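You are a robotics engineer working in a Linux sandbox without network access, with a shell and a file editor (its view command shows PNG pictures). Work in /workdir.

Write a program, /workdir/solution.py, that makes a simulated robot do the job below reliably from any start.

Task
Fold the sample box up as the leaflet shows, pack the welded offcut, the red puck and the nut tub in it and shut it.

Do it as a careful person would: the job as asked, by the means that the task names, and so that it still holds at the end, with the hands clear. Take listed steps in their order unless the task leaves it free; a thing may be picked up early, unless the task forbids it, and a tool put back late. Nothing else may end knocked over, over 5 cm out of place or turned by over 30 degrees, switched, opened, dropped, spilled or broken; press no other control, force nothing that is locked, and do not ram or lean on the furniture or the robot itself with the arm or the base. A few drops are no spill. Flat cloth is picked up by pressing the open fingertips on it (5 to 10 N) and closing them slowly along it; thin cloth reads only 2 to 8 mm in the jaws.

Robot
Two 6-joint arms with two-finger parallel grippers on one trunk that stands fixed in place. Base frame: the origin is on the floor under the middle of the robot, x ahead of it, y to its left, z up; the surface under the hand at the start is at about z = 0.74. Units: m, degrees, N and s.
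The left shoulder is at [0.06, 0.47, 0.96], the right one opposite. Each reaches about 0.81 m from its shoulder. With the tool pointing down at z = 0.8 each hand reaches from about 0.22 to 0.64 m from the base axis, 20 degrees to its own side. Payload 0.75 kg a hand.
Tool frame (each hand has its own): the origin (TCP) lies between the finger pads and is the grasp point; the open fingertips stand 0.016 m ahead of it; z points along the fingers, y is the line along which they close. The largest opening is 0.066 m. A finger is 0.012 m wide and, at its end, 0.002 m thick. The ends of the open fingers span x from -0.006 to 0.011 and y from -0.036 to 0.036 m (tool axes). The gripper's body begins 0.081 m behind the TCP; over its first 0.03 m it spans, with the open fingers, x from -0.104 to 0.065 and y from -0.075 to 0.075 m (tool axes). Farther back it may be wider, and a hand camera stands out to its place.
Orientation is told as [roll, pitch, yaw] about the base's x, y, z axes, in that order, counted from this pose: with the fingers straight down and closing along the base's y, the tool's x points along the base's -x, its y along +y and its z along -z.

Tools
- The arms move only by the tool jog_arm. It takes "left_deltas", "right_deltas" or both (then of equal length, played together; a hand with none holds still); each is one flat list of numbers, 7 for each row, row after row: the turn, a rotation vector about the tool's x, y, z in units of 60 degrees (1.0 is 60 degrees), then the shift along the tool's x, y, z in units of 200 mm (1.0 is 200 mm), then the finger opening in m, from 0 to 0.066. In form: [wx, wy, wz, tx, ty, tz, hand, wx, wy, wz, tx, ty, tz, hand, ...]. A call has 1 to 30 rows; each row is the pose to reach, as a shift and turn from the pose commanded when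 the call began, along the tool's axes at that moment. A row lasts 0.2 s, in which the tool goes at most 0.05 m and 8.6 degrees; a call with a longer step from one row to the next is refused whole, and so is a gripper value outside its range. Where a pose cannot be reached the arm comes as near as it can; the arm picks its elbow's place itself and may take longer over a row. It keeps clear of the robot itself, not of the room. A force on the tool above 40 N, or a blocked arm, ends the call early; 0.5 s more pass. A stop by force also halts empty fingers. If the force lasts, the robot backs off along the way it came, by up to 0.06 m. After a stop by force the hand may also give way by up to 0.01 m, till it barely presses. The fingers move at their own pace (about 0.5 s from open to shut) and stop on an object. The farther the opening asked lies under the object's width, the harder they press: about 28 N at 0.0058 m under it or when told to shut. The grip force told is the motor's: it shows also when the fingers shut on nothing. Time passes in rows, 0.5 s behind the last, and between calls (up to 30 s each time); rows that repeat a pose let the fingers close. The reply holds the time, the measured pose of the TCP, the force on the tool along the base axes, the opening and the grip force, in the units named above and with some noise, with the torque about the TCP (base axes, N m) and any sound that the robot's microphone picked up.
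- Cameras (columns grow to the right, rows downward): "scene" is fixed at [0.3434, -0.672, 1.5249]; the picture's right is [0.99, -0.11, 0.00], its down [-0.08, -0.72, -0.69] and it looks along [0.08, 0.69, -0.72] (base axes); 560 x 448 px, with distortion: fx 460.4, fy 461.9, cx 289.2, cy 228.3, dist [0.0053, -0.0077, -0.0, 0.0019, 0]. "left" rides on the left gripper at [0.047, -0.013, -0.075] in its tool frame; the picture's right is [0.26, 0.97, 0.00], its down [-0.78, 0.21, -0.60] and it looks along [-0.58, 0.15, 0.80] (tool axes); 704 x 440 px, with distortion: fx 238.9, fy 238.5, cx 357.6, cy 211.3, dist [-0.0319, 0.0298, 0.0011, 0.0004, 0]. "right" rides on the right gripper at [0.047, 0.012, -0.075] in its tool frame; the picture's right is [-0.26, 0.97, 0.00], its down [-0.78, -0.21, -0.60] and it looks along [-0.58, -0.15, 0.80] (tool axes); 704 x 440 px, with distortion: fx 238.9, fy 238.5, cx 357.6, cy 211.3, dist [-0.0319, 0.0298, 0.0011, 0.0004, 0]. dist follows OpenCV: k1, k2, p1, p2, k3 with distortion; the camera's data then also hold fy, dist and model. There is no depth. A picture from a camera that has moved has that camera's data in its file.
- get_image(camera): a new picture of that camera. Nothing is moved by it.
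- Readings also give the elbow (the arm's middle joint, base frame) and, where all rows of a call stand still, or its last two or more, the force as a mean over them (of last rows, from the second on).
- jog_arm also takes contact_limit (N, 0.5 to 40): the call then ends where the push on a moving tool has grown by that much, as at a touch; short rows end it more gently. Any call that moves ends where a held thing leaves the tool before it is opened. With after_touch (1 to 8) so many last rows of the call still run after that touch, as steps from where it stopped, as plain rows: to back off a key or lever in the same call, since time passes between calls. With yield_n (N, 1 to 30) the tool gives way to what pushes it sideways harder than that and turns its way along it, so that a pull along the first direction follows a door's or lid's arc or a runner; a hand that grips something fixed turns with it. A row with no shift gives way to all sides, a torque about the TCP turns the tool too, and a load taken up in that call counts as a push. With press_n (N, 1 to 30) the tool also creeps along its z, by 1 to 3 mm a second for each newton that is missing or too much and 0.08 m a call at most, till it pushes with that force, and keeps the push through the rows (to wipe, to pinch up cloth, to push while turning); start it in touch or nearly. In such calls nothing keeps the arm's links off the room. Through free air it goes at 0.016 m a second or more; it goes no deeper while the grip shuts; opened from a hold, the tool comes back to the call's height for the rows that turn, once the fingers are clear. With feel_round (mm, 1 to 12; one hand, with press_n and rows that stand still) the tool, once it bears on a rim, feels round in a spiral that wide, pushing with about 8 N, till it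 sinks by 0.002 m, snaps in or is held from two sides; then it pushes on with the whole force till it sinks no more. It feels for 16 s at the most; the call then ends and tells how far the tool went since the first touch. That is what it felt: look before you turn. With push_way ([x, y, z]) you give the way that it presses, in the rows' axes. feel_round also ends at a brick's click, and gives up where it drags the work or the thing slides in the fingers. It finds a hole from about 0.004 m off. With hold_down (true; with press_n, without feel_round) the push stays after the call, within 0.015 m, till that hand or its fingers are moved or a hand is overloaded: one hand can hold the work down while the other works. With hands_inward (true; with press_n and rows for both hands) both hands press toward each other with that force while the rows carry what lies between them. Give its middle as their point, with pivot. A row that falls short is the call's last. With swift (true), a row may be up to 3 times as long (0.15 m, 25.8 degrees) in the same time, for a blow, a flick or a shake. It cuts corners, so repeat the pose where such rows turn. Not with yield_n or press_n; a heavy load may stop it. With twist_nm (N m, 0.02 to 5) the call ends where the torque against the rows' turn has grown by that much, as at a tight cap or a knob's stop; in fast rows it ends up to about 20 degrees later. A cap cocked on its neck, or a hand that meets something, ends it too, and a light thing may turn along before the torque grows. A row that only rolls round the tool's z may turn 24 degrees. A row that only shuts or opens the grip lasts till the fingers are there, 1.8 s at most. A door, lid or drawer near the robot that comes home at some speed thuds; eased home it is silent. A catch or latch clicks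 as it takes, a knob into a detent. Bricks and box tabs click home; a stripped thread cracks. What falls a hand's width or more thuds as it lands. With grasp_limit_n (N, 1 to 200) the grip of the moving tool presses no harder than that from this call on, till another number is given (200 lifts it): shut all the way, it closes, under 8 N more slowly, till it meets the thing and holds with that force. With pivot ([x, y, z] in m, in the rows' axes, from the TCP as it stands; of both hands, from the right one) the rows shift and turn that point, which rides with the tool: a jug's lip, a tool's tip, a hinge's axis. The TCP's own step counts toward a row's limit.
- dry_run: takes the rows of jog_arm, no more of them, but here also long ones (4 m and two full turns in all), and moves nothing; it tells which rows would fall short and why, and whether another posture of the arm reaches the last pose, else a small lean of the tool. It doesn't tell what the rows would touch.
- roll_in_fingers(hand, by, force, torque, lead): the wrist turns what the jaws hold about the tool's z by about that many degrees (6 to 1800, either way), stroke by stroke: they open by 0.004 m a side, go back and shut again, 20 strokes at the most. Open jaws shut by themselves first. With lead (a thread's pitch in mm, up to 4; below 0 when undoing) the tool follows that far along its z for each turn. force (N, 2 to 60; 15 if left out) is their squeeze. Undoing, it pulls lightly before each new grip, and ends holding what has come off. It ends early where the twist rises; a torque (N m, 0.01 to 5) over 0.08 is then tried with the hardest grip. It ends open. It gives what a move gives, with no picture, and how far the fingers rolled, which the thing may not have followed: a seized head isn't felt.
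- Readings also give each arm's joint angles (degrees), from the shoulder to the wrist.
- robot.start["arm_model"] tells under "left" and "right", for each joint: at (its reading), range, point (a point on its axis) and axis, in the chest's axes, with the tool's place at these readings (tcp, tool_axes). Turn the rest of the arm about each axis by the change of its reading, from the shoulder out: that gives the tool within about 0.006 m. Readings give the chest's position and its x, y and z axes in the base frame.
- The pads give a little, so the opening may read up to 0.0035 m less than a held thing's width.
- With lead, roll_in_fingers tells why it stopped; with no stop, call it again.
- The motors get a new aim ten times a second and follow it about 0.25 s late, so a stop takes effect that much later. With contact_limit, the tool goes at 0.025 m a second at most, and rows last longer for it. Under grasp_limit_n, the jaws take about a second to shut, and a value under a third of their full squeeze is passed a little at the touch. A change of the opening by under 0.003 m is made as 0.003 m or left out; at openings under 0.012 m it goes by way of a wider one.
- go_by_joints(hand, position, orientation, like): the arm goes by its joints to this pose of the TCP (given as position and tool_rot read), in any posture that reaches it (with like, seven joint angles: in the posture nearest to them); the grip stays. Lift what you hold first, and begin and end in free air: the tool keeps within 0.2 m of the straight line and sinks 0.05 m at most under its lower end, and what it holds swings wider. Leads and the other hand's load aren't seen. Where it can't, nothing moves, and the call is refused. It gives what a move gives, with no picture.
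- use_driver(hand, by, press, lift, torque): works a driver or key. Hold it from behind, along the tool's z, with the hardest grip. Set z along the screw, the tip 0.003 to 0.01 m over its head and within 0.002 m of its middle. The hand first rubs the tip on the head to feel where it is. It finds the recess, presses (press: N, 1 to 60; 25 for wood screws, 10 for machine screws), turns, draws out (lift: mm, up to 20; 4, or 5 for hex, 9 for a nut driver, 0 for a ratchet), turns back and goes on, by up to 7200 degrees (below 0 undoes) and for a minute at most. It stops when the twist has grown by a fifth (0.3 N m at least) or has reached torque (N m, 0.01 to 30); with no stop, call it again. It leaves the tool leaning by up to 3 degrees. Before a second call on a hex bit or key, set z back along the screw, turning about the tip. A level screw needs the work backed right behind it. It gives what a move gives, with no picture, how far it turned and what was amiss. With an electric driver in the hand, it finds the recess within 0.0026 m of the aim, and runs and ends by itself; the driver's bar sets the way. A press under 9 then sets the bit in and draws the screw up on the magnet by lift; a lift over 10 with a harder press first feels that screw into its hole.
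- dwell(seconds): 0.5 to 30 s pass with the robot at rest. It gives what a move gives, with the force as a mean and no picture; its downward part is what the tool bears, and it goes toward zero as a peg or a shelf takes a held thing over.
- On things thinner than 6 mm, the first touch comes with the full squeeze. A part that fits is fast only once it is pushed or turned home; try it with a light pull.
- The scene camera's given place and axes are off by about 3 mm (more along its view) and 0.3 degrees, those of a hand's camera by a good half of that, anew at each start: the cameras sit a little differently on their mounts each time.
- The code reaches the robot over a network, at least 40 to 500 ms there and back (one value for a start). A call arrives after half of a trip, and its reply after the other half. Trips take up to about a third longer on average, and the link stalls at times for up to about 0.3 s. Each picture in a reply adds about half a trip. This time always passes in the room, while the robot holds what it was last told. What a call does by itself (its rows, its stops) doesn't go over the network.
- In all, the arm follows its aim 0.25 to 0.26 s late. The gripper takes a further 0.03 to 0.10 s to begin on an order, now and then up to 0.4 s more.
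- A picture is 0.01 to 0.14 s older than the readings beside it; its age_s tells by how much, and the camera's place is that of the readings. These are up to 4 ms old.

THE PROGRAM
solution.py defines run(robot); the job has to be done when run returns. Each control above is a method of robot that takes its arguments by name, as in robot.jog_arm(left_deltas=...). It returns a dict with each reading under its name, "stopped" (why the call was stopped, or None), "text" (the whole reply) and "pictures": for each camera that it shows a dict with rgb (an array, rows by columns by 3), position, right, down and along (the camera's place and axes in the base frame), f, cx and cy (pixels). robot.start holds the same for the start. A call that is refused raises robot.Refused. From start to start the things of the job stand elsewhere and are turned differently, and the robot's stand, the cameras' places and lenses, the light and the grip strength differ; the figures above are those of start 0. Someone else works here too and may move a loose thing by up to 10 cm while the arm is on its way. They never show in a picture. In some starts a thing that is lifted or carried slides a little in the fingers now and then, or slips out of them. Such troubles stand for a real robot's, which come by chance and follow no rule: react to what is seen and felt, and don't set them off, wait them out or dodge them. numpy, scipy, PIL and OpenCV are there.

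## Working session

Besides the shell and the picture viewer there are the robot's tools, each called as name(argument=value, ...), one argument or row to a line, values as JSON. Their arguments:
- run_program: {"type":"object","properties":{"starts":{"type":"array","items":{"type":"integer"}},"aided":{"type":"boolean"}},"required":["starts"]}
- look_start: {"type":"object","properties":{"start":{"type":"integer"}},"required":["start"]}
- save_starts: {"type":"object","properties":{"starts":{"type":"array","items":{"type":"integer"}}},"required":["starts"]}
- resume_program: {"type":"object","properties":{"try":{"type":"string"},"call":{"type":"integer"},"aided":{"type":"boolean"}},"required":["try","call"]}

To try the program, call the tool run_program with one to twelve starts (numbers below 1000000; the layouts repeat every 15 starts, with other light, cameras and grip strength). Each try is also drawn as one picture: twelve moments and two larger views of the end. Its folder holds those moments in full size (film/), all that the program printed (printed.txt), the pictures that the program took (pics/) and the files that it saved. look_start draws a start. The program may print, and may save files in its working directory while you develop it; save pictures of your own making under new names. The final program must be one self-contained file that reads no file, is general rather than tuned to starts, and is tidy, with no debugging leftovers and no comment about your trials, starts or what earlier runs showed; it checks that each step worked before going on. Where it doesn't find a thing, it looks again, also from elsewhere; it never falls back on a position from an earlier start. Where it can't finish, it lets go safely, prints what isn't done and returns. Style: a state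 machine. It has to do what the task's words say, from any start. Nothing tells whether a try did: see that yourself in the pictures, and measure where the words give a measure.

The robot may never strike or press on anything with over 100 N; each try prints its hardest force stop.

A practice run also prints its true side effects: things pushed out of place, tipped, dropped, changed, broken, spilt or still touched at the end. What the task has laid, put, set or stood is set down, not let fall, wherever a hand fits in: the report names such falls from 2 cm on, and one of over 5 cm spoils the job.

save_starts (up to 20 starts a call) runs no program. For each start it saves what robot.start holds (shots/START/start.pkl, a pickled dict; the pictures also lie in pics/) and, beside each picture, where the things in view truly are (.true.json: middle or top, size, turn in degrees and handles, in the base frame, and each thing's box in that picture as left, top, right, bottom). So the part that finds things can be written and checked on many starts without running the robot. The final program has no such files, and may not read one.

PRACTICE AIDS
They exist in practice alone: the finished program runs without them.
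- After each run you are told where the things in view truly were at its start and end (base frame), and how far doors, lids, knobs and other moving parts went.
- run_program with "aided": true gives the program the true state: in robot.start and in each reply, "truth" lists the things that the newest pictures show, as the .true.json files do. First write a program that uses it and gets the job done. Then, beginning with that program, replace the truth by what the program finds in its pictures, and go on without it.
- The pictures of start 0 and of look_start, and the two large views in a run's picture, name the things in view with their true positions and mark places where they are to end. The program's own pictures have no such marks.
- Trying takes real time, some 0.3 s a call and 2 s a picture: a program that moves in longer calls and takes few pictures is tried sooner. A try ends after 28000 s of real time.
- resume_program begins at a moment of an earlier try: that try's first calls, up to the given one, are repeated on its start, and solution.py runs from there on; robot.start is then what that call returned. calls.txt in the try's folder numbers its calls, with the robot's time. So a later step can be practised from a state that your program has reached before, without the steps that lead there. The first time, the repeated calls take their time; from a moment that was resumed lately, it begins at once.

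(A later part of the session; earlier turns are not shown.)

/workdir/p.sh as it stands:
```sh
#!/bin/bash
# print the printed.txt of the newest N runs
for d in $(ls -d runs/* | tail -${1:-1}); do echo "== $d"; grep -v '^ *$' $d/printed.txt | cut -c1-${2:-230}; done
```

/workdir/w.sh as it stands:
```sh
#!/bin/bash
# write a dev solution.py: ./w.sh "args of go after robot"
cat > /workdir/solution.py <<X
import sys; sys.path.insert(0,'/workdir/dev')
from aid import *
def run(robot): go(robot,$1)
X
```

```bash
cd /workdir/dev; sed -n 330,610p steps.py
```

```text
        self.hand, self.spot, self.lean, self.flip = hand, spot, lean, flip
        self.outward, self.length = outward(name), depth(name)
        self.most, self.deepest = (38, 27) if 'ear' in kind(name) else (30, 14)
        self.begin_at(0)

    def begin_at(self, angle):
        self.start = max(angle, 0)
        self.inset = min(59.5 - self.length * cos(self.start) - 3 * sin(self.start), max(self.length + 3, 30))

    def aim(self, belief, roll, opening, lift=0.0, push=PRESS):
        R = tool_axes(belief.axes @ self.outward, self.lean, -roll, self.flip)
        pin = belief.to_world(self.spot - self.outward * self.inset + Z * (CARD + lift))
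        return touch(pin, R, opening, -self.flip, -Z * push)

    def edge(self, angle, short=0.0):
        """The flap's outer face at its edge, or `short` of it, from the pinning fingertip: outward and up."""
        radius = self.length - short
        return vec(self.inset + radius * cos(angle) + 1.5 * sin(angle), radius * sin(angle) - 1.5 - 1.5 * cos(angle))

    def grip(self, angle):
        """Roll and opening that bring the flap to an angle."""
        edge, bite = self.edge(angle), min(self.edge(self.start)[1] + CARD, self.deepest)
        roll = np.clip(atan2(edge[1], edge[0]) - np.degrees(np.arcsin(min(1, bite / np.linalg.norm(edge)))), LEVEL, self.most)
        if angle - roll > 90:
            roll = min(atan2(*self.edge(angle, bite)[::-1]), self.most)
            return roll, self.inset * (cos(roll) + sin(roll) * cos(angle - roll) / sin(angle - roll)) + 1.5
        return roll, edge @ [cos(roll), sin(roll)] - 0.1 * (edge @ [-sin(roll), cos(roll)])

    def stroke(self, belief, goal):
        """The aims of one stroke and the angle it gets to: the edge sticks to the pad until the flap is well ahead of the roll."""
        end = next(angle for angle in range(int(self.start), 181) if angle >= goal or self.grip(angle)[0] >= self.most)
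        if end - self.most > 58:
            end = goal
        grips = [self.grip(angle) for angle in np.linspace(self.start, end, int((end - self.start) / 7) + 2)]
        return [self.aim(belief, roll, max(opening - 4, 3)) for roll, opening in grips], end

    def outline(self, belief):
        return [self.aim(belief, LEVEL, OPEN, lift, 0) for lift in (0, 45)] + [self.aim(belief, self.most, opening) for opening in (OPEN, 3)]


def strip_point(front, top, inner, radius=26):
    """A point of the inner wall's outer face, so far from its crease, and the face's normal, in the box's axes."""
    def way(angle):
        return vec(0, -cos(angle), sin(angle))
    total = front + top + inner
    return PANELS['front'].pivot + 37.2 * way(front) + 6.7 * way(front + top) + radius * way(total) + 1.5 * way(total - 90), way(total - 90)


def floor_point(beyond, height):
    """A point so far outside the front wall's crease, and so high."""
    return vec(0, PANELS['front'].pivot[1] - beyond, height), Z


class Folder(Hands):
    """The ways of folding the blank."""

    # ---- a flap, with one hand

    def plan_straddle(self, name):
        obstacles = self.box_points(without=name)
        leans = (0, -10, 10, -18, 18, -25, 25, -32, 32)
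        for hand, (rank, spot), lean, flip in itertools.product(HANDS, enumerate(crease_spots(name)), leans, (1, -1)):
            fold = Straddle(name, hand, spot, lean, flip)
            yield self.room(hand, fold.outline(self.belief), obstacles), 0.6 * abs(lean) + 3 * (rank > 0), fold

    def straddle(self, name, goal, enough, home):
        """Fold a flap toward `goal`, stroke by stroke and a little farther each time, until it stays at `enough`."""
        fold = self.prepare(lambda: self.plan_straddle(name), home, f'fold the {kind(name)}')
        belief, hand, idle = self.belief, fold.hand, 0
        self.park(other(hand))
        fold.begin_at(self.angle(name))
        self.travel({hand: fold.aim(belief, LEVEL, OPEN, 45, 0)})
        self.look(hand)
        while idle < 3:
            fold.begin_at(self.angle(name))
            self.reach({hand: fold.aim(belief, LEVEL, OPEN, 8, 0)}, step=15)
            if fold.start < 15:
                self.look(hand)
            self.move({hand: [fold.aim(belief, LEVEL, OPEN, 0, 0), fold.aim(belief, LEVEL, OPEN)]}, step=4, stay=1)
            path, end = fold.stroke(belief, goal)
            self.mark(hand)  # dev
            self.move({hand: [fold.aim(belief, fold.grip(fold.start)[0], OPEN), path[0]]}, turn=4, step=5, stay=2, grasp_limit_n=9)
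            self.move({hand: path}, turn=4, step=5, stay=3, grasp_limit_n=9 if end < 100 else 22)
            self.report(f'stroke to {end}', hand)  # dev
            freed = path[-1].but(path[-1].R[:, 1] * fold.flip * (OPEN - path[-1].opening) / 2, OPEN, NO_PUSH)
            over = fold.aim(belief, LEVEL, OPEN, 22, 0)
            self.move({hand: [freed, freed.but(Z * 12), over]}, step=8, stay=1, free=True, grasp_limit_n=200)
            views = [self.view(hand)]
            beside = within_reach(hand, over.but(Z * 28 + belief.axes @ fold.outward * 50))
            beside = beside if self.room(hand, [beside]) > -10 else over.but(Z * 28)
            self.move({hand: [over.but(Z * 24), beside]}, stay=1, free=True)
            belief.loosen(3, 1.5)
            self.absorb(views + [self.view(hand)], name, np.arange(fold.start, max(spring_back(end), fold.start) + 14, 11))
            self.report('rest', None, True)  # dev
            if self.angle(name) >= enough:
                return
            self.move({hand: [over.but(Z * 24)]}, free=True)
            idle += self.angle(name) < fold.start + 4
            goal = min(goal + 5 * (end == goal), 176)
        raise Trouble(f'the {kind(name)} does not stay up')

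    # ---- a fresh crease, with both hands

    def swing(self, aim, name, angles, share):
        """The aims that carry a pinched point round a crease, with the hand taking a share of the turn."""
        pivot, axis = self.belief.to_world(PANELS[name].pivot), self.belief.axes @ PANELS[name].axis
        return [Aim(pivot + rot(axis * angle) @ (aim.p - pivot), rot(axis * angle * share) @ aim.R, aim.opening) for angle in angles]

    def swung_points(self, name, angle):
        pivot, axis = self.belief.to_world(PANELS[name].pivot), self.belief.axes @ PANELS[name].axis
        points = self.card_points(without=name)
        swung = pivot + (points[:, :3] - pivot) @ rot(axis * angle).T
        return np.r_[self.box_points(), np.c_[swung, points[:, 3]][swung[:, 2] > TABLE + 12]]

    def plan_bend(self, name, angle):
        lifted = name == 'back'
        spots = crease_spots(name, -45) + crease_spots(name, -57) if lifted else crease_spots(name, 7)
        flat, raised = self.box_points(), self.box_points({name: angle}) if lifted else self.swung_points(name, -angle)
        angles = np.linspace(0, angle if lifted else -angle, 9)
        handles = [('wing', 1), ('wing', -1)] if lifted else [handle for handle in self.handles() if name not in chain(handle)]
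        for hand in HANDS:
            grips = []
            for handle in handles:
                share = 0.8 if name == 'flap' else 0.7 if kind(handle) == 'side' and name != 'front' else 1.0
                for cost, aim in self.pinch_aims(handle):
                    room = self.room(hand, self.descent(handle, aim), flat)
                    if room > 0:
                        grips.append((min(room, self.room(hand, self.swing(aim, name, angles[4::4], share))), cost, (handle, aim, share)))
            for grip in ranked(grips)[:5:2]:
                handle, aim, share = grip[2]
                obstacles = np.r_[raised, swept(self.swing(aim.but(opening=GAPE), name, angles[::2], share))]
                for pin in self.plan_pin(other(hand), spots, obstacles):
                    yield paired(grip, pin, (hand, handle, aim, angles, share, pin[2]))

    def bend(self, name, angle, home):
        """Break a crease: one hand pins the card on one side of it, and the other swings what is on its other side."""
        hand, handle, grip, angles, share, pin = self.prepare(lambda: self.plan_bend(name, angle), home, f'bend the {kind(name)}')
        belief, before = self.belief, self.belief.copy()
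        self.park(other(hand))
        self.pinch(hand, handle, grip)
        belief.loosen(3, 2)
        belief.expect(handle, 88, 8)
        self.press(other(hand), carried(pin, before, belief))
        path = self.swing(self.aim(hand), name, angles, share)
        self.move({hand: path}, step=12, turn=4, stay=1)
        self.report('swung', [hand, other(hand)])  # dev
        self.move({hand: path[:2:-1] if angles[-1] > 0 else path[::-1]}, step=15, stay=1)
        self.let_go(hand)
        self.let_up(other(hand), 50)
        belief.expect(handle, before.angle(handle), 4)
        belief.loosen(4, 2)
        belief.expect(name, spring_back(angle) if angles[-1] > 0 else 10, 8)
        self.look(other(hand), hand)
        self.report('bent', None, True)  # dev

    # ---- the ears

    def ear_path(self, hand, name, angles, lean, face):
        """The aims at which closed fingers touch an ear's outer (-1) or inner (1) face, with its wall upright."""
        def point(angle):
            R, t = place_panels({PANELS[name].parent: 90, name: angle}, self.belief.origin, self.belief.axes)[name]
            crease = PANELS[name].pivot[1]
            return R @ vec(name[1] * 116, crease + np.sign(crease) * 29, CARD / 2 + 10.5 * face) + t
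        R = leaning(hand, point(70), lean)
        return [Aim.tip(point(angle) + R[:, 2] * 19, R, 0) for angle in angles]

    def plan_ear(self, name, start, end):
        """While the side wall is loose the other hand holds it, and later it pins the base."""
        wall, face = PANELS[name].parent, np.sign(start - end)
        obstacles, others = self.box_points({wall: 90}), self.box_points(without=wall)
        for hand in HANDS:
            paths = [(self.ear_path(hand, name, np.linspace(start, end, 4), lean, face), lean) for lean in range(0, 45, 6)]
            for push in ranked((self.room(hand, path, others), 0.5 * lean, (path, lean)) for path, lean in paths)[:3]:
                path, lean = push[2]
                taken = np.r_[obstacles, swept(path)]
                holds = self.plan_pin(other(hand), [vec(x * name[1], -22, 0) for x in (-50, 0, 45)], taken) \
                    if self.angle('front') > 70 else self.plan_hold(other(hand), wall, taken)
                for hold in holds:
                    yield paired(push, hold, (hand, lean, hold[2]))

    def turn_ear(self, name, end, home):
        """Push an ear round with the side of the closed fingers."""
        belief, wall, loose = self.belief, PANELS[name].parent, self.angle('front') < 70
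        face, rest = (1 if end < self.angle(name) else -1), self.angle(wall)
        start = self.angle(name) + 20 * face
        hand, lean, hold = self.prepare(lambda: self.plan_ear(name, start, end), home, f'turn the {kind(name)}')

        def path(*angles):
            return self.ear_path(hand, name, angles, lean, face)
        self.park(hand)
        if loose:
            self.hold(other(hand), wall, hold)
        else:
            self.press(other(hand), hold)
        self.travel({hand: within_reach(hand, path(start)[0].but(Z * 40))})
        self.look(hand)
        self.reach({hand: path(start)[0]}, within=3, step=15)
        for part in np.array_split(np.linspace(start, end, 13)[1:], 3):
            self.shove({hand: path(*part)}, step=8)
        self.move({hand: path(end)}, stay=1)
        self.report('pushed', hand)  # dev
        back = path(end + 48 * face)[0]
        self.move({hand: [back, within_reach(hand, back.but(Z * 45))]}, step=12, free=True)
        self.let_go(other(hand), GAPE * loose)
        belief.expect(wall, max(rest, 48), 6 if loose else 1)
        belief.loosen(3, 2)
        self.absorb([self.view(hand), self.view(other(hand))], name, np.arange(-20, 50, 14) if face > 0 else np.arange(10, 100, 14))
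        self.report('ear', None, True)  # dev

    # ---- the double front wall

    def roll_path(self, side, flip, end_lean):
        """The strokes that roll the front strip over: a finger lifts it and leads it over the ears, while the other
        pushes the wall on `side` upright; then the hand turns across the wall and pinches it together."""
        axes, top, inner = self.belief.axes, max(self.angle('top'), 0), max(self.angle('inner'), 0)

        def aim(spot, turn, roll, lean, opening):
            R = tool_axes(axes @ (X * side * cos(turn) - Y * sin(turn)), -side * lean, roll, flip)
            return touch(self.belief.to_world(spot[0] + X * side * 42), R, opening, -flip, normal=axes @ spot[1])

        def strip(front, least_top=0, least_inner=0):
            return strip_point(front, max(top, least_top), max(inner, least_inner))
        lift = [aim(floor_point(98, 3), 0, 0, 30, 0), aim(floor_point(73, 4), 0, 0, 30, 0)] \
            + [aim(strip(front), 0, 0, lean, 0) for front, lean in ((20, 30), (35, 30), (50, 28), (65, 26), (80, 24), (90, 22))]
        over = [aim(strip(91, angle, 12), 0, roll, lean, opening) for angle, roll, lean, opening in (
            (3, 6, 16, 30), (18, 13, 10, OPEN), (33, 20, 5, OPEN), (48, 25, 2, OPEN), (60, 25, 2, OPEN), (62, 25, 2, 48), (78, 18, 4, 45), (91, 10, 6, 43))]
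        across = [aim(strip_point(90, 90, 14), turn, 10, 6 + (end_lean - 6) * turn / 90, opening)
                  for turn, opening in ((0, OPEN), (30, OPEN), (60, OPEN), (90, OPEN), (90, 40))]
        down = [aim(floor_point(beyond, height), 90, roll, end_lean, opening) for beyond, height, roll, opening in (
            (-28, 27, 8, 34), (-25, 21, 5, 30), (-23, 16, 3, 27), (-22, 11, 0, 26), (-22, 5, 0, 26), (-3.5, 5, 0, 0))]
        return [lift[:1], lift[1:3], lift[3:5], lift[5:]] + [[aim] for aim in over + across + down]

    def plan_roll(self, side):
        for hand, flip, end_lean in itertools.product(HANDS, (1, -1), (10, 0, -10, -20, -30)):
            aims = sum(self.roll_path(side, flip, end_lean), [])
            roll = self.room(hand, aims), 0.2 * abs(end_lean)
            if roll[0] > 0:
                taken = np.r_[self.box_points({('side', -side): 90}), swept(aims[::2])]
                for hold in self.plan_hold(other(hand), ('side', -side), taken)[:2]:
                    yield paired(roll, hold, (hand, flip, end_lean, hold[2]))

    def roll_front(self, side, home):
        hand, flip, end_lean, hold = self.prepare(lambda: self.plan_roll(side), home, 'roll the front wall')
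        self.park(hand)
        self.hold(other(hand), ('side', -side), hold)
        self.travel({hand: within_reach(hand, self.roll_path(side, flip, end_lean)[0][0].but(Z * 40))})
        self.look(hand)
        first, *strokes = self.roll_path(side, flip, end_lean)
        self.reach({hand: first[0]}, within=2, step=15)
        for stroke in strokes:
            self.shove({hand: stroke}, step=9)
            self.report('roll', hand)  # dev
        self.expect_wall(75, 104, 4)
        self.belief.loosen(3, 2)
        self.let_go(other(hand))
        self.seat_tabs(other(hand), -side)
        self.let_go(hand, 30)
        self.belief.loosen(3, 2)
        self.look(hand, other(hand))
        self.report('rolled', None, True)  # dev

    def expect_wall(self, top, inner, spread):
        for name in ('front', ('side', 1), ('side', -1), ('front ear', 1), ('front ear', -1)):
            self.belief.expect(name, 89, spread / 2)
        self.belief.expect('top', top, spread)
        self.belief.expect('inner', inner, spread)

    def seat_tabs(self, hand, side):
        """Press on the top of the double wall while the other hand keeps it together, until its tabs click into their slots."""
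        obstacles = np.r_[self.box_points(without='front'), hand_spheres(self.aim(other(hand)))]
        self.press(hand, self.choose(self.plan_pin(hand, [vec(x * side, -54, 38) for x in (35, 50, 65)], obstacles), 'press the tabs in'))
        for grip, force in ((5, PRESS), (2, PRESS), (2, PRESS + 7)):
            self.show('front', 'top', 'inner')  # dev
            if self.clicks < 2:
                self.move({other(hand): [self.aim(other(hand))], hand: [self.aim(hand).but(push=-Z * force)]}, stay=3, grasp_limit_n=grip)
        self.let_up(hand, 45)
        if self.clicks < 2:
            raise Trouble('the tabs have not clicked in')
        self.expect_wall(81, 98, 1.5)
```

```bash
cd /workdir/dev; cat lid.py
```

```text
from steps import *

# ---------------------------------------------------------------- the lid

LID_TORQUE = 140.0   # N mm that keep the lid's crease bending
LID_GRIP = 68.0      # how far from its crease the lid is pushed down


class Closer(Folder):
    """One hand pushes the lid over from behind; the other holds the box by the double wall, and then guides the flap in."""

    def lid_stations(self):
        back, lid = self.angle('back'), self.angle('lid')
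        return [(back, lid, 30)] + [(back + (90 - back) * k, lid + max(15 - lid, 0) * k, 0) for k in np.linspace(0, 1, 6)]

    def raising_path(self, R, x, stations):
        """Closed fingers push the lid's end with their side while it leans out, and then its face with their tip."""
        behind = self.belief.axes[:, 1]
        side = unit(behind - R[:, 2] * (behind @ R[:, 2]))
        aims = []
        for back, lid, gap in stations:
            axes, shift = place_panels({'back': back, 'lid': lid}, self.belief.origin, self.belief.axes)['lid']
            if axes[:, 2] @ R[:, 2] < 0.4:
                aims.append(Aim.tip(axes @ vec(x, 204, 0) + shift + R[:, 2] * 16 + side * 10 + behind * gap, R, 0))
            else:
                aims.append(touch(axes @ vec(x, 190, -gap) + shift, R, 0, normal=-axes[:, 2]))
        return aims

    def on_lid(self, R, x, lid, grip=LID_GRIP, more=0.0):
        """Closed fingers bend the lid to an angle, pushing a little more downward than square to it."""
        axes, shift = place_panels({'back': 90, 'lid': lid}, self.belief.origin, self.belief.axes)['lid']
        tilt = max(90 - lid - 18, 0)
        way = self.belief.axes @ vec(0, -sin(tilt), -cos(tilt))
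        push = way * LID_TORQUE / grip / (way @ axes[:, 2]) - Z * more
        return touch(axes @ vec(x, 96 + grip, 0) + shift, R, 0, push=push, normal=-axes[:, 2])

    def guide(self, R, x, y, z, force=0.0):
        """Closed fingers with their inner side at y and their end at z, pushing toward the back."""
        point, behind = self.belief.to_world(vec(x, y, z)), self.belief.axes[:, 1]
        aim = touch(point, R, 0, normal=-behind, push=behind * force)
        return aim.but(Z * (touch(point, R, 0).p - aim.p)[2])

    def anchor(self, R, x):
        return touch(self.belief.to_world(vec(x, -55, 40)), R, 0, push=self.belief.axes @ vec(0, 1.5, -17))

    def plan_lid(self):
        behind, stations, obstacles = self.belief.axes[:, 1], self.lid_stations(), self.box_points()
        for hand, x in itertools.product(HANDS, (0, -25, 25)):
            guides = ranked((self.room(other(hand), [self.anchor(G, x), self.guide(G, x, -90, 56), self.guide(G, x, -45, 43)]), 0.3 * abs(lean), G)
                            for lean in range(-20, 21, 10) for flip in (1, -1) for G in [tool_axes(-behind, lean, 24, flip)])
            for lean, roll, flip in itertools.product(range(-30, 31, 10), (32, 38), (1, -1)) if guides else ():
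                R = tool_axes(behind, lean, roll, flip)
                path, closing = self.raising_path(R, x, stations[::2]), [self.on_lid(R, x, lid) for lid in (45, 64, 82)]
                push = min(self.room(hand, path[:1], obstacles), self.room(hand, path + closing)), 0.2 * abs(lean) + 0.1 * abs(x)
                for room, cost, G in guides[:3] if push[0] > 0 else ():
                    gap = gap_between(swept(closing[1:]), hand_spheres(self.guide(G, x, -45, 43)))
                    yield paired(push, (min(room, 2 * gap), cost), (hand, x, R, G))

    def push_back_up(self, hand, x, R, G):
        """Hold the box, and push the lid until the back wall stands upright. Returns the way that the pushing hand took."""
        self.park(hand)
        self.press(other(hand), self.anchor(G, x))
        self.travel({hand: within_reach(hand, self.raising_path(R, x, self.lid_stations())[0].but(Z * 35))})
        self.look(hand)
        path = self.raising_path(R, x, self.lid_stations())
        self.reach({hand: path[0]}, within=3)
        self.move({hand: path[1:]}, step=10, stay=1)
        self.report('back up', HANDS)  # dev
        return path

    def raise_back(self, plan):
        hand = plan[0]
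        path = self.push_back_up(*plan)
        self.move({hand: [*path[:2:-1], within_reach(hand, path[3].but(Z * 45 + self.belief.axes[:, 1] * 20))]}, step=15, free=True)
        self.let_up(other(hand), 50)
        self.belief.loosen(3, 2)
        self.belief.doubt(5, ['lid'])
        self.absorb([self.view(other(hand)), self.view(hand)], 'back', range(20, 60, 8))
        self.report('back rests', None, True)  # dev

    def shut_lid(self, hand, x, R, G):
        belief, guide = self.belief, other(hand)
        rest = max(self.angle('lid'), 15)
        self.push_back_up(hand, x, R, G)
        self.move({hand: [self.on_lid(R, x, rest, 85)] + [self.on_lid(R, x, lid) for lid in np.linspace(rest + 5, 46, 4)]}, step=8)
        self.report('lid over', HANDS)  # dev
        self.let_up(guide)
        off = [self.aim(guide).but(belief.axes @ way) for way in (vec(0, -15, 4), vec(0, -35, 10))]
        self.move({guide: off + [self.guide(G, x, -92, 56)]}, step=15, free=True)
        self.move({hand: [self.on_lid(R, x, lid) for lid in (55, 65)]}, step=6, stay=1)
        belief.expect('back', 90, 1.5)
        belief.loosen(3, 1.5)
        self.absorb([self.view(guide)], 'lid', (50, 58, 66))
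        self.report('lid low', HANDS, True)  # dev
        self.reach({guide: self.guide(G, x, -74, 55)}, step=8)
        for y, z, force, lid in ((-60, 51, 1.3, 65), (-47, 49, 2.6, 65), (-46, 41.5, 2.6, 68), (-47, 41.5, 2.6, 76), (-48, 41.5, 2.0, 83)):
            self.move({guide: [self.guide(G, x, y, z, force)], hand: [self.on_lid(R, x, lid, more=force * (lid - 55) / 10)]}, step=4, stay=1)
            self.report(f'flap {y, lid}', HANDS)  # dev
            self.show('back', 'lid', 'flap')  # dev
        self.move({guide: [self.guide(G, x, -62, 47), self.guide(G, x, -92, 60)]}, free=True)
        belief.expect('flap', 93, 4)
        belief.loosen(3, 1.5)
        self.absorb([self.view(guide)], 'lid', (68, 74, 80, 86))
        self.report('flap in', HANDS, True)  # dev
        if self.angle('lid') < 76:
            raise Trouble('the flap has not gone in')
        self.move({hand: [self.on_lid(R, x, 91, more=4), self.on_lid(R, x, 91, more=12)]}, step=4, stay=2)
        self.report('home', hand)  # dev
        self.let_up(hand, 70)
        belief.expect('back', 87, 2)
        belief.expect('lid', 92, 3)
        belief.expect('flap', 87, 1)


# ---------------------------------------------------------------- picking things up and setting them down

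GRASP = 12.0      # the squeeze with which a thing is held


def heading(angle):
    return vec(cos(angle), sin(angle), 0)


def grasp(item, pose, across, lean, opening):
    """The aim that holds an item at a pose, with the fingers closing at an angle to its length."""
    return Aim.tip(pose[:3] + Z * item.height / 2, tool_axes(heading(pose[3] + across), lean), opening)


def route_poses(start, goal, vias, height):
    """Poses of a carried thing, from over one pose by way of some points to over another."""
    corners = np.array([start[:2], *vias, goal[:2]])
    gone = np.r_[0, np.cumsum(np.linalg.norm(np.diff(corners, axis=0), axis=1) + 1e-6)]
    turn = wrap(goal[3] - start[3])
    marks = np.union1d(gone, np.linspace(0, gone[-1], int(max(gone[-1] / 35, abs(turn) / 12)) + 2))
    return [vec(np.interp(mark, gone, corners[:, 0]), np.interp(mark, gone, corners[:, 1]), TABLE + height, start[3] + turn * mark / gone[-1])
            for mark in marks]


class Packer(Closer):
    """Carries the things to pack, upright and low."""

    def plan_transfer(self, item, goal, turns):
        """The ways to take an item to a pose, at which the fingers close across it at one of some turns to that pose."""
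        start, obstacles = self.whereabouts(item), self.box_points()
        if item.seat is not None:
            obstacles = obstacles[gaps(obstacles, item.spheres(start)) > -10]
        gape = OPEN if item.seat is None else item.width + 14
        takes = np.arange(0, 360, 30) + goal[3] if item.round else start[3] + vec(0, 180)
        for hand, lean in itertools.product(HANDS, (0, -10, 10, -20, 20, -30, 30)):
            def room_at(pose, opening):
                aim = grasp(item, pose, 90, lean, opening)
                return self.room(hand, [aim, aim.but(Z * 55)], obstacles), inverse(hand, aim.p, aim.R)[5], pose
            picks = [pick for pick in (room_at(vec(*start[:3], angle), gape) for angle in takes) if pick[0] > 0]
            puts = [put for put in (room_at(goal + vec(0, 0, 0, turn), item.width + 10) for turn in turns) if put[0] > 0] if picks else []
            for pick, put in itertools.product(picks, puts):
                if abs(pick[1] - put[1]) < 170:
                    cost = 0.3 * abs(lean) + 0.04 * abs(pick[1] - put[1]) + 0.2 * abs(wrap(2 * (put[2][3] - goal[3])))
                    yield min(pick[0], put[0]), cost, (hand, lean, gape, pick[2], put[2])

    def find_route(self, item, hand, lean, start, goal):
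        """The lowest way over the table on which the item and the hand pass everything."""
        card = self.card_points()
        packed = [thing.spheres(self.in_box(thing.seat)) for thing in self.items if thing.seat is not None and thing is not item]
        obstacles = np.concatenate([card, *packed, self.surroundings])
        detours = [[]] + [[self.belief.to_world(vec(x * side, y, 0))[:2] for x, y in points] for side in (1, -1)
                          for points in ([(125, 70)], [(135, 190), (125, 50)], [(135, 270), (135, 100)])]
        for height, vias in itertools.product((14, 36, 50, 70, 100, 135, 170), detours):
            poses = route_poses(start, goal, vias, height)
            if all(self.table.margin(pose) > 5 for pose in poses[1:-1]) \
                    and gap_between(np.concatenate([item.spheres(pose) for pose in poses]), obstacles) > 7 \
                    and self.room(hand, (grasp(item, pose, 90, lean, item.width) for pose in poses), obstacles) > 0:
                return poses
        raise Trouble(f'no way to carry the {item.name}')

    def sight(self, item, hand, pose):
        """Where a hand's camera shows an item that should be near a pose."""
        view = self.view(hand)
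        found, sure = item.fit(view, pose)
        self.saw_item(view, item, found, sure)  # dev
        if sure < 1.3:
            raise Trouble(f'the {item.name} is not where it was')
        self.note(item, found)
        return vec(*found[:3], pose[3] + (0 if item.round else wrap(2 * (found[3] - pose[3])) / 2))

    def pick_up(self, item, hand, lean, gape, pose):
        self.park(other(hand))
        self.travel({hand: within_reach(hand, grasp(item, pose, 90, lean, gape).but(Z * 70))})
        pose = self.sight(item, hand, pose)
        self.reach({hand: grasp(item, pose, 90, lean, gape).but(Z * 28)}, within=2.5)
        pose = self.sight(item, hand, pose)
        self.reach({hand: grasp(item, pose, 90, lean, gape)}, within=2, step=12)
        self.move({hand: [grasp(item, pose, 90, lean, item.width - 8)]}, stay=6, grasp_limit_n=GRASP)
        self.report('grasped', hand)  # dev
        if abs(self.arms[hand].opening - item.width + 1) > 5:
            raise Trouble(f'the fingers did not close on the {item.name}')
        return pose

    def slippage(self, item, hand, lean, pose):
        """How far an item that should be held at a pose has shifted in the fingers."""
        if self.arms[hand].opening < item.width - 6:
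            raise Trouble(f'the {item.name} has slipped out')
        view = self.view(hand)
        held = pose + np.r_[self.actual(hand).p - grasp(item, pose, 90, lean, 0).p, 0]
        steps = 3 * np.array([np.r_[heading(pose[3]), 0], np.r_[Z, 0]])
        found, quality = match(view, evidence(view, item.colour), item.solids, [held], steps)
        self.saw_item(view, item, found, quality / item.sure, held)  # dev
        return (found - held)[:3].clip(-10, 10) * (quality > item.sure)

    def transfer(self, item, plan):
        """Take an item to where a plan has it go; the place moves along with the box, if a look corrects that."""
        hand, lean, gape, start, goal = plan
        self.find_route(item, hand, lean, start, goal)
        start = self.pick_up(item, hand, lean, gape, start)
        shut, before = item.width - 8, self.belief.copy()
        try:
            route = self.find_route(item, hand, lean, start, goal)
            item.pose = item.seat = None
            self.move({hand: [grasp(item, pose, 90, lean, shut) for pose in route]}, step=18, turn=5, stay=1, free=True)
            if np.linalg.norm(before.to_box(goal[:3])) < 100:
                self.look(hand)
                goal = vec(*self.belief.to_world(before.to_box(goal[:3])), goal[3] + self.belief.x[5] - before.x[5])
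            aim = grasp(item, goal, 90, lean, shut).but(-self.slippage(item, hand, lean, route[-1]))
            self.reach({hand: aim.but(Z * min(route[-1][2] - goal[2], 30))}, within=2, step=12)
            self.reach({hand: aim.but(Z * 5)}, step=8)
            self.move({hand: [aim.but(push=-Z * 3)]}, step=3, stay=1)
        finally:
            self.set_down(item, hand)
        self.report('set down', hand)  # dev
        self.belief.loosen(1, 1)
        self.sight(item, hand, goal)

    def set_down(self, item, hand):
        """Lower a held item until it stands, let go, and draw the fingers up."""
        height = self.actual(hand).fingertip()[2] - item.height / 2 - TABLE
        if height > 12 and self.arms[hand].opening > item.width - 6:
            with contextlib.suppress(Trouble):
                self.move({hand: [self.aim(hand).but(-Z * height)]}, step=8, contact_limit=8)
        self.move({hand: [self.aim(hand).but(opening=item.width + 9, push=NO_PUSH)]}, stay=2, grasp_limit_n=200)
        self.let_up(hand, 55)
```

```bash
cd /workdir/dev; cat job.py aid.py w.sh p.sh build.py
```

```text
from lid import *

# ---------------------------------------------------------------- the job

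# Where each step has the box lie (x, y, heading) when its lid points to the left; else they are mirrored.
HOMES = {'far side': (405, -45, 28), 'near side': (416, -29, -13), 'far ear': (400, 0, 12), 'front': (410, -20, -15),
         'roll': (415, 12, 8), 'back ears': (410, 0, 0), 'flap': (405, -40, 25), 'back': (410, -25, -8), 'lid': (410, -20, -22)}
# Where the offcut goes in the box, and the two places for the round things.
OFFCUT_SEAT, ROUND_SEATS = (-45, -8), ((6, 21), (48, -7))
# Hands' places (x, y to their own side, z) and backward pitches from which the table is looked over.
LOOKOUTS = (((290, 170, 1090), (5, -18)), ((320, 300, 1060), (5, -18)), ((340, 115, 1010), (0, -22)))
MOST_SETBACKS = 6


class Job(Packer):
    """The state machine. Each state does what is still missing of its part and returns the next state."""

    def __init__(self, robot):
        super().__init__(robot)
        self.near = self.far = 0       # the sides of the box toward the robot and away from it
        self.creased = set()           # the creases that have been broken
        self.interrupted = None        # the state to go back to after a recovery

    def run(self):
        state = 'survey'
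        while state:
            self.enter(state)  # dev
            try:
                following = getattr(self, state)()
                self.setbacks *= state == 'recover'
            except Trouble as trouble:
                print(f'{state}: {trouble}')
                self.setbacks += 1
                if state != 'recover':
                    self.interrupted = state
                following = 'recover' if self.setbacks <= MOST_SETBACKS else 'give_up'
            state = following

    def home(self, step):
        x, y, angle = HOMES[step]
        return vec(x, y, angle) if self.near < 0 else vec(x, -y, 180 - angle)

    # ---- looking round

    def overview(self, place, pitches):
        views = []
        for pitch in pitches:
            self.travel({hand: Aim(vec(*place) * [1, np.sign(SHOULDER[hand][1]), 1], rot(Y * pitch) @ FINGERS_DOWN, OPEN) for hand in HANDS})
            views += [self.view(hand) for hand in HANDS]
        self.park(*HANDS)
        return [self.view('scene')] + views

    def find_everything(self):
        """Look the table over, from more places if need be, until the box and all items are found."""
        views, box_found, missing = [], False, self.items
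        for place, pitches in LOOKOUTS:
            views += self.overview(place, pitches)
            box_found = box_found or self.find_box(views[-5:])
            if box_found:
                self.table = self.table or Table(views)
                missing = self.find_items(views, missing)
                if not missing:
                    break
        if not box_found:
            raise Trouble('the box is not to be seen')
        self.take_stock()
        self.report_items()  # dev
        return views, missing

    def survey(self):
        self.find_everything()
        self.near = -1 if cos(self.belief.x[5]) > 0 else 1
        self.far = -self.near
        self.report('survey', None, True)  # dev
        return 'clear_table'

    def recover(self):
        self.withdraw()
        if self.table:
            self.belief.doubt(5)
            self.find_creases(self.find_everything()[0][:5])
            self.report('recovered', None, True)  # dev
        return self.interrupted

    def give_up(self):
        with contextlib.suppress(Trouble):
            self.withdraw()
        print(f'Not done: {self.interrupted.replace("_", " ")}, and what follows it.')

    # ---- making room

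    def work_area(self):
        """Points of the card at all places where the blank is going to lie."""
        points = []
        for place in [*self.slide_path(self.home('far side')), *map(self.home, HOMES)]:
            with self.imagining(place):
                points.append(self.card_points()[::2])
        return np.concatenate(points)

    def move_aside(self, item, area):
        """Set an item down on the nearest spot that is well out of the way."""
        self.take_stock(but=item)
        spots = sorted(block(range(260, 620, 20), range(-460, 461, 20), [TABLE]), key=lambda spot: np.linalg.norm(spot - item.pose[:3]))
        for spot in spots:
            goal = vec(*spot, item.pose[3])
            if self.table.is_free(spot, 45) and gap_between(item.spheres(goal), area) > 28 and gap_between(item.spheres(goal), self.surroundings) > 35:
                options = ranked(self.plan_transfer(item, goal, range(0, 360, 45)))
                if options and options[0][0] > AMPLE:
                    self.transfer(item, self.choose(options, f'move the {item.name}'))
                    break
        self.take_stock()

    def clear_table(self):
        area = self.work_area()
        for item in self.items:
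            if item.pose is not None and gap_between(item.spheres(item.pose), area) < 10:
                self.move_aside(item, area)
        return 'raise_handle'

    # ---- folding

    def raise_handle(self):
        """Fold an ear up, by which the flat blank can be moved."""
        if not self.handles():
            ears = [(end, side) for side in (self.near, self.far) for end in ('front ear', 'back ear')]
            options = [(room, cost + 40 * rank, ear) for rank, ear in enumerate(ears) for room, cost, _ in self.plan_straddle(ear)]
            self.straddle(self.choose(options, 'fold an ear'), 140, 60, None)
        return 'raise_sides'

    def crease(self, name, angle, home):
        if name not in self.creased and self.angle(name) < 20:
            self.bend(name, angle + 3 * min(self.setbacks, 3), home)
        self.creased.add(name)

    def fold_up(self, name, goal, enough, home):
        """Fold a broken crease until it stays; if it does not come up, it will be broken again."""
        if self.angle(name) < enough:
            self.creased.discard(name)
            self.straddle(name, goal, enough, home)
            self.creased.add(name)

    def raise_sides(self):
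        for side, home in ((self.far, self.home('far side')), (self.near, self.home('near side'))):
            wall = 'side', side
            if self.angle(wall) >= 64:
                continue
            if not any(wall not in chain(handle) for handle in self.handles()):
                self.straddle(('front ear', -side), 140, 60, home)
            self.crease(wall, 51, home)
            self.crease(('wing', side), 53, home)
            for ear in (('front ear', side), ('back ear', side)):
                if self.angle(ear) > 25:
                    self.fold_up(wall, 90, 38, home)
                    self.turn_ear(ear, -45, home)
            self.fold_up(wall, 150, 67, home)
        return 'fold_front_ears'

    def fold_ear(self, ear, end, enough, home):
        for _ in range(3):
            if self.angle(ear) >= enough:
                return
            self.turn_ear(ear, end, home)
        if self.angle(ear) < enough:
            raise Trouble(f'the {kind(ear)} does not stay in')

    def fold_front_ears(self):
        self.fold_ear(('front ear', self.near), 150, 62, self.home('near side'))
        self.fold_ear(('front ear', self.far), 150, 62, self.home('far ear'))
        self.clicks = 0
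        return 'roll_front_wall'

    def roll_front_wall(self):
        if self.clicks < 2:
            self.crease('front', 52, self.home('front'))
            self.roll_front(self.near, self.home('roll'))
        return 'fold_back_ears'

    def fold_back_ears(self):
        for side in (self.near, self.far):
            self.fold_ear(('back ear', side), 180, 72, self.home('back ears'))
        return 'fold_lid_flaps'

    def fold_lid_flaps(self):
        for name, goal, enough, home in ((('wing', self.near), 176, 86, 'back ears'), (('wing', self.far), 176, 86, 'flap'), ('flap', 96, 48, 'flap')):
            self.crease(name, 45 if name == 'flap' else 53, self.home(home))
            self.fold_up(name, goal, enough, self.home(home))
        return 'raise_back_wall'

    def raise_back_wall(self):
        if self.angle('back') < 14:
            self.bend('back', 60, self.home('back'))
        if self.angle('back') < 33:
            self.raise_back(self.prepare(self.plan_lid, self.home('lid'), 'raise the back wall'))
        return 'pack'

    # ---- packing and shutting

    def seatings(self):
        """The ways to arrange the items in the box that leave those in it where they are."""
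        for mirror, order in itertools.product((1, -1), (1, -1)):
            seats = [vec(x * mirror, y, CARD, 0) for x, y in (OFFCUT_SEAT, *ROUND_SEATS[::order])]
            yield sum(np.linalg.norm((item.seat - seat)[:2]) for item, seat in zip(self.items, seats) if item.seat is not None), seats

    def is_packed(self, item):
        if item.seat is None:
            return False
        points = posed(np.concatenate(item.solids), item.seat)
        return abs(points[:, 0]).max() < 74 and -40 < points[:, 1].min() and points[:, 1].max() < 48

    def plan_seat_item(self, item, seat):
        self.take_stock(but=item)
        return ranked(self.plan_transfer(item, self.in_box(seat), (0, 180, 15, -15, 165, 195) if item.round else (0, 180)))

    def plan_packing(self):
        """The arrangements for which each item that is still to be packed can be brought in by one hand."""
        least = min(misfit for misfit, _ in self.seatings())
        for misfit, seats in self.seatings():
            if misfit <= least + 1:
                bests = [(self.plan_seat_item(item, seat) or [(0, 0)])[0] for item, seat in zip(self.items, seats)
                         if not self.is_packed(item) and self.whereabouts(item) is not None]
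                self.take_stock()
                yield min((best[0] for best in bests), default=30), sum(best[1] for best in bests) / 3, seats

    def pack(self):
        if not all(map(self.is_packed, self.items)):
            seats = self.prepare(self.plan_packing, self.home('lid'), 'pack the box')
            for item, seat in zip(self.items, seats):
                if self.whereabouts(item) is None:
                    raise Trouble(f'the {item.name} is not to be seen')
                if not self.is_packed(item):
                    self.transfer(item, self.choose(self.plan_seat_item(item, seat), f'pack the {item.name}'))
                    self.take_stock()
                    self.report_items()  # dev
                    if not self.is_packed(item):
                        raise Trouble(f'the {item.name} does not lie well')
        return 'shut'

    def shut(self):
        if self.angle('lid') < 86:
            self.shut_lid(*self.prepare(self.plan_lid, self.home('lid'), 'shut the lid'))
        return 'check'

    def check(self):
        self.park(*HANDS)
        self.call('dwell', seconds=3)
        self.belief.loosen(3, 2)
        self.absorb(self.overview(*LOOKOUTS[0]), 'lid', (35, 50, 65, 78, 92))
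        self.report('final', None, True)  # dev
        if self.angle('lid') < 86:
            return 'shut'
        print('The box is folded, packed and shut.')


def run(robot):
    Job(robot).run()
import os,pickle,re,sys,time
from job import *
np.set_printoptions(precision=1,suppress=True,linewidth=220,legacy='1.25')
KNOWN=set(['stopped','text','time','chest position','chest axes','truth','pictures','arm_model','taken','stops so far'])
TRUE={'front':'front wall','top':'wall top','inner':'inner wall','back':'back wall','lid':'lid','flap':'lid flap'}
for s,n in ((1,'right'),(-1,'left')):
    TRUE['side',s]=n+' side'; TRUE['front ear',s]=n+' front ear'; TRUE['back ear',s]=n+' back ear'; TRUE['wing',s]=n+' lid wing'
def short(k): return k if isinstance(k,str) else ''.join(w[0] for w in k[0].split()).upper()+'+-'[k[1]<0]
def I(v): return '['+' '.join(str(int(round(float(a)))) for a in v)+']'
def draw(belief,view,path):
    im=view.rgb.clip(0,255).astype(np.uint8)[...,::-1].copy(); belief.seat(view)
    idx,px,n,_,oc=belief.edges(view,np.zeros((6,STATE_SIZE)))
    for p,o in zip(px,oc): cv2.circle(im,tuple(int(v) for v in np.round(p*4)),3,(255,0,0) if o else (0,255,255),-1,cv2.LINE_AA,2)
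    cv2.imwrite(path,im)
class Dev:
    """mixin: logging, truth, saved shots, resume"""
    n=0; T={}; now=0; stop_at=None
    def call(self,control,**kw):
        r=super().call(control,**kw); self.n+=1; self.now=r.get('time',self.now)
        if r.get('truth'): self.T={**self.T,**{t['name'].replace('sample box ',''):t for t in r['truth']}}
        ex={k:v for k,v in r.items() if k not in KNOWN and not k.startswith(('left_','right_')) and 'joints allow' not in k}
        if ex or r.get('stopped'): print('   !!',self.n,str(r.get('stopped') or ex)[:150])
        return r
    def view(self,camera):
        v=super().view(camera); v.n=self.n; return v
    def dump(self,views,name,**more):
        keep=[v.rgb for v in views]
        for v in views: v.rgb=v.rgb.clip(0,255).astype(np.uint8)
        pickle.dump(dict(views=views,belief=self.belief,truth=self.T,**more),open(name,'wb'))
        for v,k in zip(views,keep): v.rgb=k
    def saw(self,views,trial,shares):
        if len(shares)>1 and shares[0]<1: print('   look',self.n,*[f'{s:.2f}' for s in shares])
        for v in views: draw(trial,v,f'look_{v.n:03d}.jpg')
        A=self.true_angles()
        if len(shares)>1 or any(abs(trial.angle(k)-a)>8 for k,a in A.items()): self.dump(views,f'look_{self.n:03d}.pkl')
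    def saw_item(self,view,item,pose,sure,held=None):
        im=view.rgb.clip(0,255).astype(np.uint8)[...,::-1].copy(); m=silhouette(view,item.solids,pose)
        cv2.drawContours(im,cv2.findContours(m,cv2.RETR_LIST,cv2.CHAIN_APPROX_NONE)[0],-1,(255,0,255)); cv2.imwrite(f'look_{view.n:03d}i.jpg',im)
        self.dump([view],f'item_{self.n:03d}.pkl',item=item.name,pose=pose,held=held)
        t=self.T.get(item.name); e=I(pose[:3]+Z*item.height/2-1000*np.array(t['centre'])) if t else ''
        print('   item',self.n,item.name[-4:],f'{sure:.1f}',e,'' if held is None else 'slip'+I((pose-held)[:3]))
    def true_angles(self): return {k:self.T[v]['now'] for k,v in TRUE.items() if v in self.T}
    def tell(self,what,room,cost,plan):
        B=self.belief
        def txt(p):
            if isinstance(p,Aim): return I(B.to_box(p.fingertip()))+I(p.R[:,2]@B.axes*10)
            if isinstance(p,Straddle): return f'{p.hand[0]} {I(p.spot[:2])} {p.lean} {p.flip}'
            if isinstance(p,np.ndarray): return I(p[:,2]@B.axes*10) if p.ndim==2 else I(p) if len(p)<5 else ''
            if isinstance(p,(tuple,list)): return ' '.join(map(txt,p))
            return str(p).replace('left','l').replace('right','r')
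        print(f'  > {what} room {room:.0f}:',txt(plan))
    def report(self,tag='',hand=None,est=False):
        A=self.true_angles(); P=self.__dict__.setdefault('told',{}); s=''
        for k,a in A.items():
            e=self.belief.angle(k); off=est and abs(e-a)>5
            if abs(a-P.get(k,0))>2.9 or off: s+=f' {short(k)}={a:.0f}'+(f'({e:.0f})' if off else ''); P[k]=a
        if not A and est:
            for k,e in self.belief.angles.items():
                if abs(e-P.get(k,0))>4: s+=f' {short(k)}~{e:.0f}'; P[k]=e
        t=self.T.get('sample box')
        if t:
            c=np.r_[1000*np.array(t['centre']),t['yaw']]
            if abs(c-P.get('box',0)).max()>4: s+=f" box{I(c)}"; P['box']=c
            d=self.belief.x[PLACE]-c[[0,1,3]]; d[2]=wrap(d[2])
            if est and abs(d).max()>9: s+=f' OFF{I(d)}'
        for h in ([hand] if isinstance(hand,str) else hand or []):
            a=self.actual(h); m=self.aim(h)
            s+=f' |{h[0]} e{I((a.p-m.p)@self.belief.axes)} o{a.opening:.0f}'
        print(f'[{self.n}] {tag}:{s}')
    def mark(self,hand):
        M=self.__dict__.setdefault('marks',[]); M.append((hand,self.arms[hand].q.copy())); B=self.belief
        if getattr(self,'marking',0): print('   marks',*[np.round([B.to_box(Aim(*B.tool(h,q)[:2],66).fingertip(f))[2] for f in (1,-1)],1) for h,q in M[-3:]])
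    def report_items(self):
        o=[]
        for it in self.items:
            p=self.whereabouts(it); t=self.T.get(it.name)
            o.append(it.name[-4:]+' '+('?' if p is None else I(p[[0,1,3]]) if it.seat is None else 'in'+I(it.seat[[0,1,3]]))+(f" e{I(p[:2]-1000*np.array(t['centre'][:2]))}" if t and p is not None else ''))
        print('   items',*o)
    def show(self,*names,hands=HANDS):
        A=self.true_angles(); B=self.belief
        print('      ',' '.join(f"{short(k)}={A[k]:.1f}" for k in names if k in A),*[I(B.to_box(self.actual(h).fingertip())) for h in hands])
    def enter(self,state):
        print(f'== {state} n={self.n} t={self.now:.0f} cpu={time.process_time():.0f}',flush=True); self.save(state)
        if state==self.stop_at: raise StopIteration
    def save(self,state=''):
        pickle.dump({k:v for k,v in self.__dict__.items() if k not in ('robot','stop_at')},open(f'state_{self.n:03d}.pkl','wb'))
    def load(self,path): self.__dict__.update(pickle.load(open('/workdir/runs/'+path,'rb')))
class D(Dev,Job): pass
def go(robot,state=None,path=None,stop_at=None,cls=D,most=6,**attrs):
    import job; job.MOST_SETBACKS=most
    try:
        if path: b=cls.__new__(cls); b.robot=robot; b.load(path)
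        else: b=cls(robot)
        b.stop_at=stop_at; b.__dict__.update(attrs)
        if state:
            name='survey'; b.survey=lambda:(b.__dict__.pop('survey'),state)[1]; b.enter=lambda s:b.__dict__.pop('enter')
        b.run()
    except StopIteration: pass
    except Exception:
        import traceback; print(traceback.format_exc()[-1100:])
    print(' '*3000)
"""concatenate the modules into the self-contained solution.py (dev lines stripped)"""
import re,sys
HEAD='''"""Folds the roll-end sample box as its leaflet shows, packs the offcut, the puck and the nut tub, and shuts the lid.

The box is tracked as a hinged model that is fitted to the cameras' pictures, together with the errors of the
arms' readings. `Job`, at the end of the file, is the state machine.
"""
'''
out=HEAD
for m in ('core','sight','steps','lid','job'):
    lines=[l for l in open(f'/workdir/dev/{m}.py').read().split('\n') if not l.rstrip().endswith('# dev') and not re.match(r'from (core|sight|steps|lid) import \*',l)]
    out+='\n'.join(lines).strip('\n')+'\n\n\n'
out=out.rstrip('\n')+'\n'
compile(out,'solution.py','exec')
open(sys.argv[1] if len(sys.argv)>1 else '/workdir/solution.py','w').write(out)
print(len(out.split('\n')),'lines')cat: w.sh: No such file or directory
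cat: p.sh: No such file or directory
```

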